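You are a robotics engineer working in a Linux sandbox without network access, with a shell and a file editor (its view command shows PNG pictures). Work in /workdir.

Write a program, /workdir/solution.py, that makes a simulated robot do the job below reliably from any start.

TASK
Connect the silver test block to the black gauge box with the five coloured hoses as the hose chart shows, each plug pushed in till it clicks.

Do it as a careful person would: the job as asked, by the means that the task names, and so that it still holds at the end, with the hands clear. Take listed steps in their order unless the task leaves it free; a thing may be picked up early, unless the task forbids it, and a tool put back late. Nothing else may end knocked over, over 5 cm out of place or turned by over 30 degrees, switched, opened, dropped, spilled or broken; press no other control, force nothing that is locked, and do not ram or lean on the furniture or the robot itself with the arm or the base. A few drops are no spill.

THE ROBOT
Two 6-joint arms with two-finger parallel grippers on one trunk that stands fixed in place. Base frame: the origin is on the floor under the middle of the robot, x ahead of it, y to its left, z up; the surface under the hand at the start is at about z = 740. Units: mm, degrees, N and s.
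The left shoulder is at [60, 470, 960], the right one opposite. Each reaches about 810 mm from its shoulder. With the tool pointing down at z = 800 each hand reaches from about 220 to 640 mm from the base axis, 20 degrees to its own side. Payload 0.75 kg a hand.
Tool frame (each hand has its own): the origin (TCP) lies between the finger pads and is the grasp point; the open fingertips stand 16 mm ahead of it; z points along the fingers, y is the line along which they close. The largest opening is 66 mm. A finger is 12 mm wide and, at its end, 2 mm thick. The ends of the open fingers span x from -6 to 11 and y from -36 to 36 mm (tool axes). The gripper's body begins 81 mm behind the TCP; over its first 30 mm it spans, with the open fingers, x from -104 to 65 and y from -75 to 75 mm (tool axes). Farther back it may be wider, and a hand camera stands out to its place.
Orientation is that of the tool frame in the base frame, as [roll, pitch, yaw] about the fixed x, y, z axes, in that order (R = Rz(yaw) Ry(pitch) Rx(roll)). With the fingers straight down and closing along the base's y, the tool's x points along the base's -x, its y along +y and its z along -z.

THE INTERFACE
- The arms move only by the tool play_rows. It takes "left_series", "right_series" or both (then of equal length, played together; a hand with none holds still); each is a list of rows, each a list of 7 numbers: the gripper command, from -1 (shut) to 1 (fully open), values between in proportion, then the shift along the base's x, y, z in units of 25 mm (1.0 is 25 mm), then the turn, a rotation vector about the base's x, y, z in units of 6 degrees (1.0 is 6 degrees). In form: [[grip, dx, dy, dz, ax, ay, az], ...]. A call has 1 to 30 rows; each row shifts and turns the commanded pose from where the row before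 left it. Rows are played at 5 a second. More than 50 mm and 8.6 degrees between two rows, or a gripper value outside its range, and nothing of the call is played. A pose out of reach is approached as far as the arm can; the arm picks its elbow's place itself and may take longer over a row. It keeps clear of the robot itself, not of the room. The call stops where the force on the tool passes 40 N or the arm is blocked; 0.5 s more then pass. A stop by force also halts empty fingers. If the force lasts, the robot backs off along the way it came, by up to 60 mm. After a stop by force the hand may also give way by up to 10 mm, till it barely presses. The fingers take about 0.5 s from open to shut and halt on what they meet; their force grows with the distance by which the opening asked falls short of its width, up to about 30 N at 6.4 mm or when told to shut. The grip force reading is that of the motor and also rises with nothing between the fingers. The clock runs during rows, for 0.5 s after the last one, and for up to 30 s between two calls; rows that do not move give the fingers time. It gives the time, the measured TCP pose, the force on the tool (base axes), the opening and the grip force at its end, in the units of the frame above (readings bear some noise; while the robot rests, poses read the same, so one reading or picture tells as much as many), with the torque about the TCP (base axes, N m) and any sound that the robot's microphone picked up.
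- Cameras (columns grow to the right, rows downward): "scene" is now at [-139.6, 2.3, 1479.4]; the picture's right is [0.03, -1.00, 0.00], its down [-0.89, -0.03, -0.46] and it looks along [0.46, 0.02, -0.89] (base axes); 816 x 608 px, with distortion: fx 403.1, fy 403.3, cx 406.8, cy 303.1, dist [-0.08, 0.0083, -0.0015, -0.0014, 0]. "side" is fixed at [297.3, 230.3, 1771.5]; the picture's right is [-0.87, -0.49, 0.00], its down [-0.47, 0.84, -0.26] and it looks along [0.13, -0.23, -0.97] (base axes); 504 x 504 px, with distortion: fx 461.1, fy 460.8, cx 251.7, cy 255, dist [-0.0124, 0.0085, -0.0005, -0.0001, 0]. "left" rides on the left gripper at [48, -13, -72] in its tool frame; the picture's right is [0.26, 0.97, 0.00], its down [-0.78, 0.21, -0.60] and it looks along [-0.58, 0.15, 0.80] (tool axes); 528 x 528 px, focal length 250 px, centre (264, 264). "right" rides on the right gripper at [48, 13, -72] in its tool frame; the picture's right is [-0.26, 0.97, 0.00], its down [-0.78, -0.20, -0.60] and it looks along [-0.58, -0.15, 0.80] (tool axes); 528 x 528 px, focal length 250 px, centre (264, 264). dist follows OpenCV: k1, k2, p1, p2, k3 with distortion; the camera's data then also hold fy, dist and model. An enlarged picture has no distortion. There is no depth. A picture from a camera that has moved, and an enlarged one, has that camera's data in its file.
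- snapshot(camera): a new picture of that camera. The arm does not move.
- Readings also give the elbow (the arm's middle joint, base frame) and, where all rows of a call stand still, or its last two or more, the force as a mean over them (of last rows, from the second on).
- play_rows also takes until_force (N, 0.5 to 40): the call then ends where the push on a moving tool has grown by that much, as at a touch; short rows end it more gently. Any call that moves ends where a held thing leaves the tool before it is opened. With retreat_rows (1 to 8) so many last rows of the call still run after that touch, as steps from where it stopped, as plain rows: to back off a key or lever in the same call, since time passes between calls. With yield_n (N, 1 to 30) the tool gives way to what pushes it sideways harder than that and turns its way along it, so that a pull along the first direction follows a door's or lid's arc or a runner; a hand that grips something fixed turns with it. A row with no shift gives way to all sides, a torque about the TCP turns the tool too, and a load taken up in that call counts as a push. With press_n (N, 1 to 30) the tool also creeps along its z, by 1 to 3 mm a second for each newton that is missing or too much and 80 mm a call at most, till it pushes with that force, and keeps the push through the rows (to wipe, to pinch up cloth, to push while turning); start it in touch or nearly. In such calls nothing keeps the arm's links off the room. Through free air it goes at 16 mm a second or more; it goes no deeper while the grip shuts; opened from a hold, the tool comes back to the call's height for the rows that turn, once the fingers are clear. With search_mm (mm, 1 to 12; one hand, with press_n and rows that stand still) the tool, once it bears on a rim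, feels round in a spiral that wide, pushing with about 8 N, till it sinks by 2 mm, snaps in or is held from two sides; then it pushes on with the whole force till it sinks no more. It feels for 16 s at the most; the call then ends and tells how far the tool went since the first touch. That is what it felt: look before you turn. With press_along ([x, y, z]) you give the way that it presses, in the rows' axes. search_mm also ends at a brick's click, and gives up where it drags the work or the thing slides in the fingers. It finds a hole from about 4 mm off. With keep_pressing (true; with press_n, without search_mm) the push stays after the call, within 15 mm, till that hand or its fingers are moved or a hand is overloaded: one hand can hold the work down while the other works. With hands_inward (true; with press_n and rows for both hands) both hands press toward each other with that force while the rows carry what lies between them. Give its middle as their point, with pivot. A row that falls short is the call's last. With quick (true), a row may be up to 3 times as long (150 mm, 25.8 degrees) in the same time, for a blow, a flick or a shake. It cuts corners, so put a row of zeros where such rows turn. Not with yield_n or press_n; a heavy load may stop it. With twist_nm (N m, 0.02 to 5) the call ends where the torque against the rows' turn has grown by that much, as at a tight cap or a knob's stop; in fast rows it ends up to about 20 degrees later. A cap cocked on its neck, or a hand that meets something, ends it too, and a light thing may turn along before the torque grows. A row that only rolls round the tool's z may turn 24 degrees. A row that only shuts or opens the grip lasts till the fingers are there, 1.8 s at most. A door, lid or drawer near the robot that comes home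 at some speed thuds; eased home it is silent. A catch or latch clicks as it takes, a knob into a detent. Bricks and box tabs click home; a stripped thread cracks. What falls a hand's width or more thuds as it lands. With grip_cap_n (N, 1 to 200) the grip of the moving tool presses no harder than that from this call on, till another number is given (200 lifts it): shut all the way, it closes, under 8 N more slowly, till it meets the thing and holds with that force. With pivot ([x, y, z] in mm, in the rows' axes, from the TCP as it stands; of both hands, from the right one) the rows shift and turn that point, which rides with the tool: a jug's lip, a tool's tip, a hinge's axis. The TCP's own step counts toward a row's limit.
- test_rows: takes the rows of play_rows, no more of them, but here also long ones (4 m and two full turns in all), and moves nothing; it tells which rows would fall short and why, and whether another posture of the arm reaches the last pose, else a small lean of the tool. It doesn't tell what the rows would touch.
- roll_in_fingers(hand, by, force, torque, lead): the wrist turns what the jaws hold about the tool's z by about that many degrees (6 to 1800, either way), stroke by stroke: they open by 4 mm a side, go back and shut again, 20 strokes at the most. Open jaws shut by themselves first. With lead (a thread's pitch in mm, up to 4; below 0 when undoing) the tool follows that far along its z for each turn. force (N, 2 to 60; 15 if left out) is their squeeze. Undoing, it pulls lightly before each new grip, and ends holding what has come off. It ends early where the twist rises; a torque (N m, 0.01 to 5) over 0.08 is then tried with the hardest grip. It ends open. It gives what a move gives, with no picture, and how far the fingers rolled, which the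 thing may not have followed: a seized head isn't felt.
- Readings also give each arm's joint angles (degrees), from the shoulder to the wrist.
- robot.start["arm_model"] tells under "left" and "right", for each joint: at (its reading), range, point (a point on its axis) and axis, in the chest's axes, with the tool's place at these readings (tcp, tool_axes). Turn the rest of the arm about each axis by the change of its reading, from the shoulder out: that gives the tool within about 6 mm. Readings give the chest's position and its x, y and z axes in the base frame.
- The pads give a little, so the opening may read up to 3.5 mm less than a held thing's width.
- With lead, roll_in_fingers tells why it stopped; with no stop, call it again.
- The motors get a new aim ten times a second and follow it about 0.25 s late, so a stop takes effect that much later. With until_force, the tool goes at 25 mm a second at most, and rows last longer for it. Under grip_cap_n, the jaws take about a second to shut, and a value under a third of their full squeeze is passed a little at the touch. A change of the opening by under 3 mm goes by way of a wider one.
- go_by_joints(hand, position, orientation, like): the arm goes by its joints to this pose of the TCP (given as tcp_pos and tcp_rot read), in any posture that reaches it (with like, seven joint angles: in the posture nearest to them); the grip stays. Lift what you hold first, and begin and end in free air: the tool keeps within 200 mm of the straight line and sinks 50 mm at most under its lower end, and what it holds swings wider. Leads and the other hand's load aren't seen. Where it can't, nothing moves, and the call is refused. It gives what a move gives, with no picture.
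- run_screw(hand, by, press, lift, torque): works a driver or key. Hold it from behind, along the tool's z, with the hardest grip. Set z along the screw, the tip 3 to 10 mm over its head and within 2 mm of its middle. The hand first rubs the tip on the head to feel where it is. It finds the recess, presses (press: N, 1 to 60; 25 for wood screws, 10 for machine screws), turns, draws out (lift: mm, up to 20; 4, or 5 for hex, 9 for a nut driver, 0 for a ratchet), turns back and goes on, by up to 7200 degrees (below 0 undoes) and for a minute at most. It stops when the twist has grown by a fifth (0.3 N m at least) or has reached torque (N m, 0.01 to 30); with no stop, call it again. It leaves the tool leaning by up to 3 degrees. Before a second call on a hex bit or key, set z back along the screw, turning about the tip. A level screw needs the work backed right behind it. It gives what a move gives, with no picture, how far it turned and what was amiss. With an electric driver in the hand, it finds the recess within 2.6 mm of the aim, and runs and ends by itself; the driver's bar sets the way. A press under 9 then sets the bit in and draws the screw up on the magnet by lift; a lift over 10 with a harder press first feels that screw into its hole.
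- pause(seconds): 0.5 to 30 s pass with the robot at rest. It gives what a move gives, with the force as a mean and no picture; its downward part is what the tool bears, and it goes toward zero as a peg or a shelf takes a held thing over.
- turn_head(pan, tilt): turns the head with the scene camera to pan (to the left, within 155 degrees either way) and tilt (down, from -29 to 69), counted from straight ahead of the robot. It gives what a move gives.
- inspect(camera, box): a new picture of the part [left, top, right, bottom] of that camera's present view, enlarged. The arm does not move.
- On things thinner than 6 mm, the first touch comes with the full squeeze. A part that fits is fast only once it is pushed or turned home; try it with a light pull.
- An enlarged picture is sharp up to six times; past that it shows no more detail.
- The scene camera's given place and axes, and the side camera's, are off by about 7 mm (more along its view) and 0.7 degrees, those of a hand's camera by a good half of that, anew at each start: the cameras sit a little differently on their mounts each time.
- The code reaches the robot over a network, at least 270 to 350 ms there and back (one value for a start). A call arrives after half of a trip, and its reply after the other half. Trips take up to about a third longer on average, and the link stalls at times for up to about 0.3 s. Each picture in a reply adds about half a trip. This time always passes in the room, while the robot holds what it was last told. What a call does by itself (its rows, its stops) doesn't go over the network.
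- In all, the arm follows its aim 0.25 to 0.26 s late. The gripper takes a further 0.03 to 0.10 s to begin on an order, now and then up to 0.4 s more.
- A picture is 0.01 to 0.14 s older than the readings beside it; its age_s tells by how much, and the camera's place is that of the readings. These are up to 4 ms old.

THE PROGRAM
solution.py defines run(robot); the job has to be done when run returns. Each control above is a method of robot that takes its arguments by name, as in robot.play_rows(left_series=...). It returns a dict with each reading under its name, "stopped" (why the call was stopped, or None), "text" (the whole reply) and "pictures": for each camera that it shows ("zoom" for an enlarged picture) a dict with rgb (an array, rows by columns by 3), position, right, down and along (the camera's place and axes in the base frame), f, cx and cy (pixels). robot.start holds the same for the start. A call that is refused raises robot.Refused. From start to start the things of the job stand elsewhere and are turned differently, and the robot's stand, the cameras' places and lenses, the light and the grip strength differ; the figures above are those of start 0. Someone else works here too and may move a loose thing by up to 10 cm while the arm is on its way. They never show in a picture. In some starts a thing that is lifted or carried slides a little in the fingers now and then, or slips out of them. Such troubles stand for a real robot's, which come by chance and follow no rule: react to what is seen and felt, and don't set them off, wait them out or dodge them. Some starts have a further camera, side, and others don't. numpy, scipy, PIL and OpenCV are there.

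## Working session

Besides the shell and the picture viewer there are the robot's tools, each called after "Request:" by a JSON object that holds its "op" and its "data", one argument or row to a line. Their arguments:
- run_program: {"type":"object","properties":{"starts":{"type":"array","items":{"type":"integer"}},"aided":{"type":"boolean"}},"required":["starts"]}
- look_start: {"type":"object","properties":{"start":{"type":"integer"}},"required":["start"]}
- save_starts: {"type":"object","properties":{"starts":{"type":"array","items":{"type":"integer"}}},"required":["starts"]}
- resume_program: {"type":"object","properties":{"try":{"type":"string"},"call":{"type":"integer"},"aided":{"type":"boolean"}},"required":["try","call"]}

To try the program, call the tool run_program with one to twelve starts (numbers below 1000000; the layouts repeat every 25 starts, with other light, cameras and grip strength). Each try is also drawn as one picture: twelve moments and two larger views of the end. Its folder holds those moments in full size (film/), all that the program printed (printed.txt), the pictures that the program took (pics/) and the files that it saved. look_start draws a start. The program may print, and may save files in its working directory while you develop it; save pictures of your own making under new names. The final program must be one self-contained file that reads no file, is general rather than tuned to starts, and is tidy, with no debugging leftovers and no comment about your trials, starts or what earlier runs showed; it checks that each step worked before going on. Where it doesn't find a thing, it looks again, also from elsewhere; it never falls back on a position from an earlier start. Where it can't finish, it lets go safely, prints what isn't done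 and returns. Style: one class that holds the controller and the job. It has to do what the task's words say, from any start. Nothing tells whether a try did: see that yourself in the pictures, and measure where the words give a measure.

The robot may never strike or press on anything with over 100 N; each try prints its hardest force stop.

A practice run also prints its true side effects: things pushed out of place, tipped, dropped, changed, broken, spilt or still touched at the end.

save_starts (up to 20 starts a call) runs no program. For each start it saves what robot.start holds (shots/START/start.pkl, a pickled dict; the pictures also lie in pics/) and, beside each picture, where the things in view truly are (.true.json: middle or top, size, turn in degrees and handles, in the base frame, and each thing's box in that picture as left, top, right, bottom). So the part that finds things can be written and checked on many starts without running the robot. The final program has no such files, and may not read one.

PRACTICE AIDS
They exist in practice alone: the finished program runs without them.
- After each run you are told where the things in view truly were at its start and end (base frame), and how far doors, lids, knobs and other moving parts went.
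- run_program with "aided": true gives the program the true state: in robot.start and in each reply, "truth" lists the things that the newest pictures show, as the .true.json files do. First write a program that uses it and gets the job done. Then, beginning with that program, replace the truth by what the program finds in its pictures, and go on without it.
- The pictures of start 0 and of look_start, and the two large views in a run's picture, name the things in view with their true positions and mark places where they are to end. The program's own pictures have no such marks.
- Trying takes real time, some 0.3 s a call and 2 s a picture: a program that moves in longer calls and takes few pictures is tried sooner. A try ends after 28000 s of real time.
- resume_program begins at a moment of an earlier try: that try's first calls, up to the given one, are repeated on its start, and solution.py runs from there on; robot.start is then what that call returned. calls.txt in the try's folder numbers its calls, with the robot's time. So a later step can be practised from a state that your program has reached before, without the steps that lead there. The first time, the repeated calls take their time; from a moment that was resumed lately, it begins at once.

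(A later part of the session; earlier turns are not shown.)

```bash
cd /workdir && cat src/c_vis.py
```

```text
# ---------------------------------------------------------------- pictures

def log_colours(rgb):
    """Red and blue against green, and the brightness, all as logarithms."""
    logs = np.log(np.maximum(cv2.GaussianBlur(rgb, (0, 0), 1.0) - np.float32([0, 2, 11]), 8))
    return np.dstack([logs[..., 0] - logs[..., 1], logs[..., 2] - logs[..., 1], logs[..., 1]])


def mat_colour(picture):
    """The colour of the green mat, which all other colours of that camera are measured from."""
    tones = log_colours(picture["rgb"].astype(np.float32))[::2, ::2].reshape(-1, 3)
    red, blue, light = tones.T
    tones = tones[(red + blue < -0.25) & (red < -0.02) & (blue < -0.1) & (light > 3.8)]
    mat = np.median(tones, 0)
    for _ in range(3):
        near = tones[np.linalg.norm(tones[:, :2] - mat[:2], axis=1) < 0.08]
        mat = np.r_[np.median(near[:, :2], 0), np.percentile(near[:, 2], 70)]
    return mat.astype(np.float32)


def make_view(picture, mat):
    rgb = picture["rgb"].astype(np.float32)
    axes = np.transpose([picture["right"], picture["down"], picture["along"]])
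    return SimpleNamespace(
        rgb=rgb, tones=log_colours(rgb) - mat, clear=np.ones(rgb.shape[:2], np.float32),
        pos=np.array(picture["position"], float), axes=Rotation.from_matrix(axes).as_matrix(),
        f=picture["f"], centre=np.array([picture["cx"], picture["cy"]]) - 0.5)


def likeness(tones, colour):
    red, blue, light = tones[..., 0], tones[..., 1], tones[..., 2]
    if colour == "red":
        return ramp(red, 0.45, 0.8) * ramp(blue, -0.35, -0.2)
    if colour == "yellow":
        return ramp(-blue, 0.33, 0.65) * ramp(red, 0.85, 0.65) * ramp(red, -0.2, 0)
    if colour == "green":
        return ramp(-0.8 * red - 0.6 * blue, 0.06, 0.26) * ramp(red, 0, -0.08)
    if colour == "blue":
        return ramp(0.83 * blue - 0.55 * red, 0.3, 0.52)
    if colour == "brass":
        return np.clip(-blue / 0.35, -1, 2.5)
    neutral = ramp(np.hypot(red - 0.15, blue - 0.15), 0.17, 0.1)
    return neutral * (ramp(light, 0.15, 0.45) if colour == "bright" else ramp(light, -0.45, 0.05))


def project(view, points):
    seen = (points - view.pos) @ view.axes
    return seen[..., :2] / np.maximum(seen[..., 2:], 1) * view.f + view.centre


def sample(image, pixels):
    pixels = pixels.astype(np.float32)
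    return cv2.remap(image, pixels[..., 0], pixels[..., 1], cv2.INTER_LINEAR)


def disc(radius):
    return cv2.getStructuringElement(cv2.MORPH_ELLIPSE, (2 * round(radius) + 1,) * 2)


def frame_round(view, points, square=False):
    """The box of a camera's plain view that holds these points."""
    pixels = project(view, np.array(points, float))
    size = np.array(view.rgb.shape[1::-1])
    span = np.minimum(np.full(2, max(*np.ptp(pixels, axis=0), 88)) if square else np.ptp(pixels, axis=0), size)
    low = np.clip((pixels.min(0) + pixels.max(0) - span) / 2, 0, size - span)
    return [int(v) for v in np.r_[low, low.astype(int) + span.astype(int)]]


def hide(view, corners):
    """Marks what the convex body with these corners covers."""
    hull = cv2.convexHull(np.round(project(view, corners)).astype(np.int32))
    cv2.fillConvexPoly(view.clear, hull, 0)


# ---------------------------------------------------------------- top views of the bench

def top_view(views, height, corner=MAP_CORNER, size=MAP_SIZE, axes=np.eye(3), origin=np.zeros(3)):
    """Colours on a level plane, indexed by x and y; axes and origin place the views' frame."""
    cells = lattice(np.arange(size[0]) + corner[0], np.arange(size[1]) + corner[1], [height])
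    cells = ((cells - origin) @ axes).reshape(*size, 3)
    tones = np.zeros((*size, 3), np.float32)
    for view in views:
        pixels = project(view, cells)
        seen = sample(view.clear, pixels) > 0.99
        tones[seen] = sample(view.tones, pixels)[seen]
    return tones


def read_map(image, cells):
    return ndimage.map_coordinates(image, np.moveaxis(cells, -1, 0), order=1)


def box_marks(hand):
    """Height, colour, place from the middle socket and weight of what marks out a box."""
    row = np.c_[np.zeros(5), SOCKET_PITCH[hand] * np.arange(-2, 3)]
    circle = np.array([heading(angle)[:2, 0] for angle in range(0, 360, 30)])

    def rings(middles, radius):
        return (middles[:, None] + radius * circle).reshape(-1, 2)

    marks = [(SOCKET_Z, "brass", rings(row, 7), 0.3), (SOCKET_Z, "brass", rings(row, 14), -0.3)]
    if hand == "right":
        dials = row + DIAL[:2]
        return marks + [(SOCKET_Z + DIAL[2], "bright", rings(dials, 18), 1),
                        (SOCKET_Z + DIAL[2], "bright", rings(dials, 28), -1)]
    return marks + [(BENCH + 66, "blue", lattice([55, 67], range(-72, 73, 6)), 1),
                    (BENCH + 66, "blue", lattice([49, 73], range(-72, 73, 6)), -0.6),
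                    (BENCH + 66, "blue", lattice([57, 65], [-86, -80, 80, 86]), -0.5),
                    (BENCH + 66, "blue", lattice([57, 65], [-72, -67, 67, 72]), 0.5),
                    (BENCH + 66, "white", lattice([25, 35, 45], range(-120, 121, 20)), 0.3)]


def find_box(views, hand):
    """The middle socket and the axes of the box that this hand serves, or None."""
    marks = box_marks(hand)
    planes = {height: top_view(views, height) for height, *_ in marks}
    layers = [(likeness(planes[height], colour), spots, weight / len(spots))
              for height, colour, spots, weight in marks]
    coarse = [cv2.GaussianBlur(image, (0, 0), 2)[::3, ::3] for image, *_ in layers]
    best = (-np.inf,)
    for yaw in range(-45, 46, 3):
        total = 0
        for image, (_, spots, weight) in zip(coarse, layers):
            kernel = np.zeros((121, 121), np.float32)
            np.add.at(kernel, tuple(np.round(spots @ heading(yaw)[:2, :2].T / 3 + 60).astype(int).T), weight)
            total = total + cv2.filter2D(image, -1, kernel, borderType=cv2.BORDER_CONSTANT)
        best = max(best, (total.max(), *3 * np.array(np.unravel_index(total.argmax(), total.shape)), yaw))
    pose = np.array(best[1:], float)
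    for step in (1.5, 1.0, 0.5, 0.25):
        poses = pose + step * lattice(*[range(-2, 3)] * 3) * [1, 1, 0.6]
        rots = np.array([heading(yaw)[:2, :2].T for yaw in poses[:, 2]])
        total = sum(weight * read_map(image, spots @ rots + poses[:, None, :2]).sum(1)
                    for image, spots, weight in layers)
        pose = poses[total.argmax()]
    note("box", hand, pose[:2] + MAP_CORNER, pose[2], best[0], total.max())  #dbg
    if total.max() < 0.6:
        return None
    return SimpleNamespace(pos=np.r_[pose[:2] + MAP_CORNER, SOCKET_Z], axes=heading(pose[2]))


def thin_parts(image):
    return image - cv2.morphologyEx(image, cv2.MORPH_OPEN, disc(7))


def find_plugs(image, corner):
    """Thick blobs of one colour with a hose behind them, the most plug-like first."""
    thin = thin_parts(image)
    image = (image + cv2.morphologyEx(image, cv2.MORPH_CLOSE, disc(6))) / 2
    blurred = cv2.GaussianBlur(image, (0, 0), 5) - cv2.GaussianBlur(image, (0, 0), 16)
    peaks = np.argwhere((blurred == ndimage.maximum_filter(blurred, 13)) & (blurred > 0.3))
    yaws = np.arange(-180, 180, 5)
    rots = np.array([heading(yaw)[:2, :2].T for yaw in yaws])
    core, flanks = lattice(range(-11, 12, 4), [-6, -2, 2, 6]), lattice(range(-11, 12, 4), [-12.5, 12.5])
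    ends = lattice([-18, 18], [-6, -3, 3, 6])
    behind = lattice(range(-30, -61, -6), np.linspace(-1, 1, 15))
    behind[:, 1] *= 0.55 * (-behind[:, 0] - 22)
    plugs = []
    for peak in sorted(peaks, key=lambda cell: -blurred[tuple(cell)])[:25]:
        middles = peak + lattice(*[range(-4, 5, 2)] * 2)

        def seen(spots, where=image):
            return read_map(where, (spots @ rots)[None] + middles[:, None, None])

        hose = seen(behind, thin).reshape(len(middles), len(yaws), -1, 15).max(-1).mean(-1)
        shape = seen(core).mean(-1) - 0.7 * seen(flanks).mean(-1) - 0.5 * seen(ends).mean(-1)
        score = shape + 0.4 * hose
        i, j = np.unravel_index(score.argmax(), score.shape)
        if shape[i, j] > 0.3:
            plugs.append(SimpleNamespace(pos=np.r_[middles[i] + corner, LYING_Z], yaw=float(yaws[j]),
                                         score=score[i, j], hose=hose[i, j]))
    return sorted(plugs, key=lambda plug: -plug.score)


def cell_of(places):
    """Map indices of places on the bench."""
    cells = np.clip(np.round(np.asarray(places)[..., :2] - MAP_CORNER), 0, np.array(MAP_SIZE) - 1)
    return tuple(np.moveaxis(cells.astype(int), -1, 0))


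def hull_of(cells):
    """The convex part of the map that these cells span."""
    return cv2.fillConvexPoly(np.zeros(MAP_SIZE, np.uint8), cv2.convexHull(cells[:, ::-1].astype(np.int32)), 1) > 0


def trace_hose(seen, hidden):
    """The longest course along what is seen of a hose, passing where it may lie hidden."""
    seen, hidden = seen[::2, ::2], hidden[::2, ::2]
    cost = np.where(seen > 0.45, 2 - seen, np.where(hidden, 3.0, 30.0))
    index = np.arange(cost.size).reshape(cost.shape)
    links = [(index[:-1], index[1:], 1), (index[:, :-1], index[:, 1:], 1),
             (index[:-1, :-1], index[1:, 1:], 1.41), (index[1:, :-1], index[:-1, 1:], 1.41)]
    source, target = (np.concatenate([link[k].ravel() for link in links]) for k in (0, 1))
    length = np.concatenate([np.full(link[0].size, link[2]) for link in links])
    graph = sparse.csr_matrix((length * (cost.flat[source] + cost.flat[target]), (source, target)),
                              shape=(cost.size, cost.size))
    pieces, count = ndimage.label(seen > 0.45, np.ones((3, 3)))
    if not count:
        return np.zeros((0, 2))
    end = np.flatnonzero(pieces == 1 + np.bincount(pieces.ravel())[1:].argmax())[0]
    for _ in range(3):
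        total, before = dijkstra(graph, directed=False, indices=end, return_predecessors=True, limit=2000)
        gain, reached = np.zeros(cost.size), np.flatnonzero(np.isfinite(total))
        for cell in reached[np.argsort(total[reached])[1:]]:
            gain[cell] = gain[before[cell]] + (1 if cost.flat[cell] < 2 else -0.07 * cost.flat[cell])
        end = gain.argmax()
    chain = [end]
    while before[chain[-1]] >= 0:
        chain.append(before[chain[-1]])
    course = 2.0 * np.transpose(np.unravel_index(chain, cost.shape)) + MAP_CORNER
    return ndimage.uniform_filter1d(course, 5, axis=0, mode="nearest")


def map_bench(views, boxes):
    """Where each colour lies on the open bench, what else stands there, what hides it, and what is bare."""
    tones = top_view(views, LYING_Z)
    bare = (np.hypot(tones[..., 0], tones[..., 1]) < 0.09) & tones.any(2)
    pieces = ndimage.label(cv2.morphologyEx(bare.astype(np.uint8), cv2.MORPH_OPEN, disc(6)))[0]
    mat = np.argwhere(np.isin(pieces, 1 + np.flatnonzero(np.bincount(pieces.ravel())[1:] > 5000)))
    bench = ndimage.binary_erosion(hull_of(mat), disc(2))
    places = lattice(*map(range, MAP_SIZE)).reshape(*MAP_SIZE, 2) + MAP_CORNER
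    free, roomy = np.ones(MAP_SIZE, bool), np.ones(MAP_SIZE, bool)
    for hand, box in boxes.items():
        depth, width = np.moveaxis((places - box.pos[:2]) @ box.axes[:2, :2], -1, 0)
        beyond = abs(width) - BOX_SIZE[hand][1] / 2
        free &= (depth < 125) | (beyond > 150)
        roomy &= (depth < -45) | (beyond > 150)
        corners = box.pos + lattice([-3, BOX_SIZE[hand][0]], np.array([-0.5, 0.5]) * BOX_SIZE[hand][1], [-36, 32]) @ box.axes.T
        eye = views[0].pos
        shadow = eye + (corners - eye) * (LYING_Z - eye[2]) / (corners[:, 2:] - eye[2])
        free &= ~ndimage.binary_dilation(hull_of(np.transpose(cell_of(np.vstack([shadow, corners])))), disc(3))
        free &= (depth < 0) | (beyond > 0)
    maps = {colour: likeness(tones, "bright" if colour == "white" else colour) * (bench & free) for colour in COLOURS}
    plugs = {colour: find_plugs(maps[colour], MAP_CORNER) for colour in COLOURS}
    things = bench & free & ~bare
    for plug in (plug for colour in COLOURS for plug in plugs[colour] if plug.score > 1.05):
        things &= ~hull_of(np.transpose(cell_of(plug.pos + lattice([-18, 18], [-10, 10], [0]) @ heading(plug.yaw).T)))
    return SimpleNamespace(maps=maps, plugs=plugs, hidden=free & ~(bench & bare),
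                           things=cv2.morphologyEx(things.astype(np.uint8), cv2.MORPH_OPEN, disc(11)) > 0,
                           bare=ndimage.binary_closing(bare, disc(1)) & bench & roomy)


# ---------------------------------------------------------------- fitting outlines in hand views
# An outline gives, for an eye in the thing's own axes, points on its visible edges, their
# tangents, and the way out of the thing (zero on edges that lie within its silhouette).

def plug_outline(eye):
    """The hexagon and the ferrule of a plug, x toward the pin."""
    along, rows = np.array([1.0, 0, 0]), []
    faces = rolls(range(0, 360, 60))
    facing = [(face[:, 1] @ eye - 7.5) / np.linalg.norm(eye) for face in faces]
    for i, face in enumerate(faces):
        normal, across = face[:, 1], face[:, 2]
        shown = [facing[i] > 0.1, facing[(i + 1) % 6] > 0.1]
        if any(shown):
            outward = (normal + faces[(i + 1) % 6][:, 1]) * (not all(shown))
            rows += [(7.5 * normal + 4.33 * across + x * along, along, outward) for x in np.linspace(-11.5, 11.5, 15)]
        ends = {1: along, -1: 0 * along} if shown[0] else {-1: normal} if -0.45 < facing[i] < 0 else {}
        for end, outward in ends.items():
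            for w in np.linspace(-3.6, 3.6, 9):
                radius = np.hypot(7.5, w)
                rows.append((7.5 * normal + w * across + end * (HEXAGON - 0.55 * (radius - 7.5)) * along,
                             across - end * 0.55 * w / radius * along, outward))
    for x, radius, arc, count in ((-14.88, 5.95, 100, 25), (-15.88, 4.35, 70, 11), (-23.88, 4.4, 70, 13)):
        for face in rolls(np.degrees(np.arctan2(eye[2], eye[1])) + np.linspace(-arc, arc, count)):
            rows.append((radius * face[:, 1] + x * along, face[:, 2], -face[:, 1] * (radius > 5)))
    return np.transpose(rows, (1, 0, 2))


def socket_outline(_eye):
    """The brass hexagon round a socket, x into the box."""
    faces = rolls(range(0, 360, 60))
    return np.transpose([(radius * (0.866 * face[:, 1] + w * face[:, 2]), face[:, 2], out * face[:, 1])
                         for face in faces for radius, out, count in ((10.05, 1, 12), (5.0, -1, 6))
                         for w in np.linspace(-0.4, 0.4, count)], (1, 0, 2))


def finger_outline(eye):
    """The ends of both fingers when fully open, tool axes."""
    rows = []
    near = np.sign(eye[1])
    for side, tip, skew, front, slope, back in ((near, 32.43, -0.08, -3.41, 0.08, 8.18),
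                                                (-near, 33.48, -0.16, -1.19, 0.21, 8.32)):
        for start, way, outward, steps in (
                ([0, side * tip, FINGER_TIP], [1, side * skew, 0], [0, -side, 1], np.linspace(-3.5, 3.5, 8)),
                ([front, side * 33, FINGER_TIP], [-slope, 0, -1], [-1, -side, 0], np.linspace(3, 28, 14)),
                ([back, side * 35, FINGER_TIP], [0.21, side * 0.4, -1], [1, 0, 1], np.linspace(2, 22, 14))):
            rows += [(start + step * np.array(way), way, outward) for step in steps]
    return np.transpose(np.array(rows, float), (1, 0, 2))


def finger_points(opening, side):
    """Points all over one finger, tool axes."""
    return np.array([[x, side * y, FINGER_TIP - up] for up in range(0, 71, 7)
                     for x in np.linspace(-3.5 - 0.38 * up, 8.5 + 0.21 * up, 3)
                     for y in (opening / 2 + 0.2 + 0.05 * up, opening / 2 + 2.5 + 0.4 * up)])


def hand_points(opening):
    """Points of both fingers and of the gripper's body, tool axes."""
    return np.vstack([finger_points(opening, 1), finger_points(opening, -1),
                      lattice([-20, 20], [-75, 75], [-81]), lattice([-104, 65], [-22, 22], [-81])])


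def drawn(view, outline, pos, axes):
    """An outline's points, their pixels, their normals in the picture, and which are on the rim."""
    points, tangents, outward = outline(axes.T @ (view.pos - pos))
    pixels = project(view, points @ axes.T + pos)
    tangents = unit(project(view, (points + 0.1 * tangents) @ axes.T + pos) - pixels)
    normals = np.c_[-tangents[:, 1], tangents[:, 0]]
    side = np.sum((project(view, (points + 0.1 * outward) @ axes.T + pos) - pixels) * normals, 1)
    return points, pixels, normals * np.where(side < 0, -1, 1)[:, None], outward.any(1)


def find_edges(view, mask, pixels, normals, rim, span, trust):
    """The best edge within span pixels of each point, and how sure it is; trust if off the mask's."""
    offsets = np.arange(-span - 5, span + 6.0)
    lines = pixels[:, None] + offsets[:, None] * normals[:, None]
    sideways = (normals[:, ::-1] * [1, -1])[:, None]
    profile = np.mean([sample(view.rgb, lines + k * sideways) for k in (-3, -1.5, 0, 1.5, 3)], 0)
    inside = np.mean([sample(mask, lines + k * sideways) for k in (-2, 0, 2)], 0)
    clear = ndimage.minimum_filter1d(sample(view.clear, lines), 9, axis=1)
    slope = np.linalg.norm(ndimage.gaussian_filter1d(profile, 1.0, axis=1, order=1, mode="nearest"), axis=2)
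    within, beyond = ((np.roll(inside, 3 * k, 1) + np.roll(inside, 4 * k, 1)) / 2 for k in (1, -1))
    fitting = np.where(rim[:, None], np.clip(1.5 * (within - beyond), trust, 1), 1)
    peak = (slope >= np.roll(slope, 1, 1)) & (slope >= np.roll(slope, -1, 1)) & (abs(offsets) <= span)
    sure = slope / (slope + 1.5) * fitting * peak * clear
    i = np.arange(len(pixels))
    j = np.clip((sure * (1 - 0.5 * (offsets / (span + 6)) ** 2)).argmax(1), 1, len(offsets) - 2)
    a, b, c = slope[i, j - 1], slope[i, j], slope[i, j + 1]
    shift = offsets[j] + np.clip(0.5 * (a - c) / np.minimum(a - 2 * b + c, -1e-6), -0.5, 0.5)
    return pixels + shift[:, None] * normals, sure[i, j]


def places_round(view, pos, reach, depths):
    """A grid of places across the line of sight to pos."""
    steps = np.arange(-reach, reach + 0.1, 1.0)
    return pos + lattice(steps, steps, depths) @ (turn_onto(view.axes[:, 2], unit(pos - view.pos)) @ view.axes).T


def best_overlap(view, outline, mask, pos, axes, reach):
    """The place within reach of pos where the outline's rim best encloses the mask."""
    points, _, normals, rim = drawn(view, outline, pos, axes)
    places = places_round(view, pos, reach, [-6, 0, 6])
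    pixels = project(view, places[:, None] + points[rim] @ axes.T)
    margin = normals[rim] * 1.1 * view.f / ((pos - view.pos) @ view.axes[:, 2])
    inner, outer = pixels - margin, pixels + margin
    step = np.clip(sample(mask, inner) - sample(mask, outer), -1, 1)
    return places[(step * sample(view.clear, inner) * sample(view.clear, outer)).sum(1).argmax()]


def edge_maps(view, blur):
    """For each of twelve directions, how near each pixel is to an edge that faces that way."""
    smooth = cv2.GaussianBlur(view.rgb, (0, 0), 1.3)
    by_row, by_column = np.gradient(smooth, axis=(0, 1))
    xx, xy, yy = ((a * b).sum(2) for a, b in ((by_column, by_column), (by_column, by_row), (by_row, by_row)))
    maps = []
    for angle in np.radians(range(0, 360, 30)):
        power = np.maximum(2 * ((xx - yy) * np.cos(angle) + 2 * xy * np.sin(angle)) - xx - yy, 0).astype(np.float32)
        maps.append(cv2.GaussianBlur(cv2.dilate(power / (power + 1.5), disc(blur)), (0, 0), blur) * view.clear)
    return np.array(maps)


def fit(view, outline, mask, pos, axes, spread, reach=0, spans=(1.6, 1.0, 0.6, 0.35, 0.25), trust=0.0):
    """Fits an outline to the picture; spread is how far off (mm, degrees) pos and axes may be."""
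    prior = 1 / np.r_[spread[:3], np.radians(spread[3:])] ** 2
    first_pos, first_axes = pos, axes
    if reach:
        pos = best_overlap(view, outline, mask, pos, axes, reach)
    scale = view.f / ((pos - view.pos) @ view.axes[:, 2])
    for span in np.maximum(np.round(scale * np.array(spans)), 3):
        points, pixels, normals, rim = drawn(view, outline, pos, axes)
        edges, sure = find_edges(view, mask, pixels, normals, rim, span, trust)

        def misses(change):
            moved = points @ (axes @ turn(change[3:])).T + pos + first_axes @ change[:3]
            return np.sum((project(view, moved) - edges) * normals, 1)

        for _ in range(5):
            miss = misses(np.zeros(6))
            jacobian = np.transpose([(misses(1e-4 * e) - miss) / 1e-4 for e in np.eye(6)])
            weight = 0.3 * sure / (max(0.5, span / 6) ** 2 + miss ** 2)
            strayed = np.r_[first_axes.T @ (pos - first_pos), turn_between(np.eye(3), first_axes.T @ axes)]
            normal = jacobian.T @ (jacobian * weight[:, None]) + np.diag(prior)
            change = -np.linalg.solve(normal, jacobian.T @ (weight * miss) + prior * strayed)
            pos, axes = pos + first_axes @ change[:3], axes @ turn(change[3:])
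    support = sure / (1 + (misses(np.zeros(6)) / 0.8) ** 2)
    shown = sample(view.clear, pixels[None]).mean()
    return SimpleNamespace(pos=pos, axes=axes, shown=shown, quality=support.mean() / max(shown, 0.3),
                           points=points, support=support, sd=np.sqrt(np.diag(np.linalg.inv(normal))),  #dbg
                           )


def fit_plug(view, colour, pos, axes):
    return fit(view, plug_outline, likeness(view.tones, colour), pos, axes, [4, 4, 4, 10, 6, 6],
               spans=(0.8, 0.5, 0.35, 0.25), trust=0.5)


def seek_plug(view, colour, pos, axes, reach, yaws, tilts):
    """The best fit of a plug within reach of pos, turned from axes by these angles and at any roll."""
    keep(view, colour, pos, axes, reach, yaws, tilts)  #dbg
    edges = edge_maps(view, 0.3 * view.f / np.linalg.norm(pos - view.pos))
    places = places_round(view, pos, reach, [-8, -4, 0, 4, 8])
    tinted = sample(likeness(view.tones, colour),
                    project(view, places[:, None] + lattice([-9, -3, 3, 9], [-3, 3], [3]) @ axes.T)).mean(1)
    places = places[tinted >= 0.5 * tinted.max()]
    seen = ((places - view.pos) @ view.axes).astype(np.float32)
    starts = []
    for turned in axes @ Rotation.from_euler("ZYX", lattice(yaws, tilts, range(0, 60, 12)), degrees=True).as_matrix():
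        points, _, normals, _ = (part[::2] for part in drawn(view, plug_outline, pos, turned))
        direction = np.round(np.arctan2(normals[:, 1], normals[:, 0]) * 12 / np.pi).astype(int) % 12
        x, y, z = seen.T[:, :, None] + (points @ turned.T @ view.axes).T[:, None].astype(np.float32)
        column, row = (np.clip(u * view.f / z + centre + 0.5, 0, size - 1).astype(int)
                       for u, centre, size in zip((x, y), view.centre, edges.shape[:0:-1]))
        scores = edges[direction, row, column].mean(1)
        starts.append((scores.max(), places[scores.argmax()], turned))
    starts.sort(key=lambda start: -start[0])
    return max((fit_plug(view, colour, *start[1:]) for start in starts[:6]), key=lambda found: found.quality)


def find_row(view, pitch, pos, axes):
    """Middle and direction of a row of five sockets that is known to within some cm and degrees; or None."""
    radius = 8 * view.f / np.linalg.norm(pos - view.pos)
    brass = cv2.morphologyEx(np.clip(likeness(view.tones, "brass"), -0.2, 0.8), cv2.MORPH_CLOSE, disc(0.8 * radius))
    blobs = cv2.GaussianBlur(brass, (0, 0), 0.6 * radius) - cv2.GaussianBlur(brass, (0, 0), 1.4 * radius)
    blobs = np.tanh(np.maximum(blobs, 0) / 0.3) * view.clear
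    marks, weights = pitch * np.arange(-2, 2.1, 0.5), np.resize([1 / 5, -1 / 4], 9)
    best = np.zeros(5)
    for step, reach in ((4.0, 11), (1.5, 4), (0.5, 4)):
        places = best[:3] + step * lattice(*[range(-reach, reach + 1)] * 3)
        choices = []
        for angles in best[3:] + 0.6 * step * lattice(*[range(-4, 5)] * 2):
            row = np.outer(marks, axes @ heading(*angles)[:, 1])
            scores = sample(blobs, project(view, pos + places[:, None] + row)) @ weights
            scores -= 0.02 * (np.sum(places ** 2, 1) / 30 ** 2 + np.sum(angles ** 2) / 6 ** 2)
            choices.append((scores.max(), *places[scores.argmax()], *angles))
        score, best = max(choices)[0], np.array(max(choices)[1:])
    note("row", score, best)  #dbg
    return (pos + best[:3], axes @ heading(*best[3:])[:, 1]) if score > 0.3 else None


def find_dial(view, pos, axes):
    """The middle of a dial's face that is known to within two cm; or None."""
    light = cv2.GaussianBlur(view.tones[..., 2], (0, 0), 1.5)
    circle = np.array([axes @ heading(angle)[:, 0] for angle in range(0, 360, 10)])
    for step, reach in ((2.0, 10), (0.7, 4)):
        places = pos + step * lattice(*[range(-reach, reach + 1)] * 2, range(-7, 8)) @ axes.T
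        inner, outer = (project(view, places[:, None] + radius * circle) for radius in (22.5 - step / 2, 25 + step / 2))
        contrast = np.clip(sample(light, inner) - sample(light, outer), -0.6, 0.6)
        scores = (contrast * sample(view.clear, inner) * sample(view.clear, outer)).mean(1)
        pos = places[scores.argmax()]
    note("dial", pos, scores.max())  #dbg
    return pos if scores.max() > 0.35 else None
```

```bash
cd /workdir && sed -i 's/for plug in plugs\[colour\] if plug.score > 1.05):/for plug in plugs[colour] if plug.score > 0.9 and plug.hose > 0.7):/' src/c_vis.py && grep -n "plug.hose > 0.7" src/c_vis.py && ./build.sh "ROUNDS=14" && cat tmp/s.py && cat tmp/w.sh && cat tmp/o.py && cat tmp/sv.py && cat tmp/tr.py
```

```text
235:    for plug in (plug for colour in COLOURS for plug in plugs[colour] if plug.score > 0.9 and plug.hose > 0.7):
1647 solution.py
# s.py run [starts] : compact story of each try
import sys,glob,re
for d in sorted(glob.glob(f'runs/{sys.argv[1]}_start*'),key=lambda d:int(d.split('start')[1])):
    s=d.split('start')[1]
    if sys.argv[2:] and s not in sys.argv[2:]: continue
    out=[]
    for l in open(d+'/dbg.txt'):
        w=l.split()
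        if '====' in l: out.append(f'\n   [{w[0]} {" ".join(w[3:])}]')
        elif 'RESULT' in l:
            ok='click True' in l; a=re.findall(r'\[([^\]]*)\]',l)[-1].split()
            out.append(w[3][0].upper()+('+' if ok else ('s' if 'seated True' in l else 'x'))+('' if ok and abs(float(a[0])-9.7)<1.5 and max(abs(float(x)) for x in a[1:])<1.2 else '@%s(%.1f,%.1f,%.1f)'%(w[0],*map(float,a))))
        elif len(w)>1 and w[1].isupper() and w[1] not in('HEARD',) and w[1].isalpha(): out.append(w[1]+'@'+w[0])
        elif 'HEARD' in l and 'snap' not in l: out.append(w[2]+'@'+w[0])
        elif 'spot' in l and '[]' in l: out.append('nospot'+w[2][0])
        elif 'Traceback' in l: out.append('CRASH')
    print(s,' '.join(out).replace('\n   ',''))
#!/bin/bash
# w.sh run_start t0 t1 [exclude-regex]
awk -v a=$2 -v b=$3 '$1=="->"{if(p)printf " %s", $2; next} {p=($1>=a && $1<=b)} p{printf "\n%s",$0}' runs/$1/dbg.txt | grep -v "${4:- move \| glide \|  at }" | sed 's/np.float32//g; s/array//g; s/  */ /g' | cut -c1-${5:-170}
# o.py cols size run:num ... -> tmp/a.png
import sys,cv2,numpy as np,glob
cols,size=int(sys.argv[1]),int(sys.argv[2]); ims=[]
for a in sys.argv[3:]:
    r,ns=a.split(':')
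    for n in ns.split(','):
        im=cv2.imread(f'runs/{r}/o{int(n):03d}.jpg'); s=size/max(im.shape[:2]); im=cv2.resize(im,None,fx=s,fy=s,interpolation=cv2.INTER_AREA)
        c=np.zeros((size,size,3),'uint8'); c[:im.shape[0],:im.shape[1]]=im[:size,:size]; cv2.putText(c,f'{r} {n}',(3,14),0,0.5,(255,0,255)); ims.append(c)
while len(ims)%cols: ims.append(np.zeros_like(ims[0]))
cv2.imwrite('tmp/a.png',np.vstack([np.hstack(ims[i:i+cols]) for i in range(0,len(ims),cols)]))
# sv.py cols width run:t ... : survey top views (x up, y left) at the surveys nearest those times
exec(open('tmp/k.py').read())
import json
def surveys(run):
    am,log=pickle.load(open(f'runs/{run}/log.pkl','rb'))
    Z=sorted(glob.glob(f'runs/{run}/pics/*_zoom.png'),key=lambda p:int(p.split('/')[-1].split('_')[0]))
    out=[];k=0;t=0
    for n,kw,r in log:
        t=r.get('t',t)
        if n=='inspect':
            if kw['camera']=='scene':
                p=dict(r['pics']['zoom'],file=Z[k])
                if out and out[-1][0]==t: out[-1][1].append(p)
                else: out.append((t,[p]))
            k+=1
    return out
def load(p): return dict(p,rgb=cv2.imread(p['file'])[:,:,::-1])
if __name__=='__main__':
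    ims=[]
    for a in sys.argv[3:]:
        run,ts=a.split(':'); S=surveys(run)
        for t in ts.split(','):
            tt,P=min(S,key=lambda s:abs(s[0]-float(t))); V=[make_view(load(p),0) for p in P]
            for v in V: v.tones=v.rgb
            im=top_view(V,LYING_Z)[::-1,::-1,::-1]; im=np.clip(255*(im/255)**0.8,0,255).astype('uint8')
            w=int(sys.argv[2]); im=cv2.resize(im,(w,w*MAP_SIZE[0]//MAP_SIZE[1]),interpolation=cv2.INTER_AREA); cv2.putText(im,f'{run} {tt}',(3,14),0,0.5,(255,0,255)); ims.append(im)
    grid(ims,int(sys.argv[1]))
# tr.py run_start colour t0 t1 : truth of a hose's plugs whenever it changed, with tcp
import sys,pickle,numpy as np
np.set_printoptions(precision=0,suppress=True,linewidth=200)
am,log=pickle.load(open(f'runs/{sys.argv[1]}/log.pkl','rb')); last=None;t=0
for i,(n,kw,r) in enumerate(log):
    t=r.get('t',t)
    if not float(sys.argv[3])<=t<=float(sys.argv[4]) or 'truth' not in r: continue
    T=r['truth']; T=T if isinstance(T,list) else T.get('things',T)
    P=[np.array(x.get('centre')) for x in T if x['name'].startswith(sys.argv[2]) and 'plug' in x['name']]
    s=' '.join(map(str,P))
    if s!=last and P: print(i+1,t,n,s,'L',np.array(r.get('left_tcp_pos',[0])),'R',np.array(r.get('right_tcp_pos',[0])))
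    last=s
```

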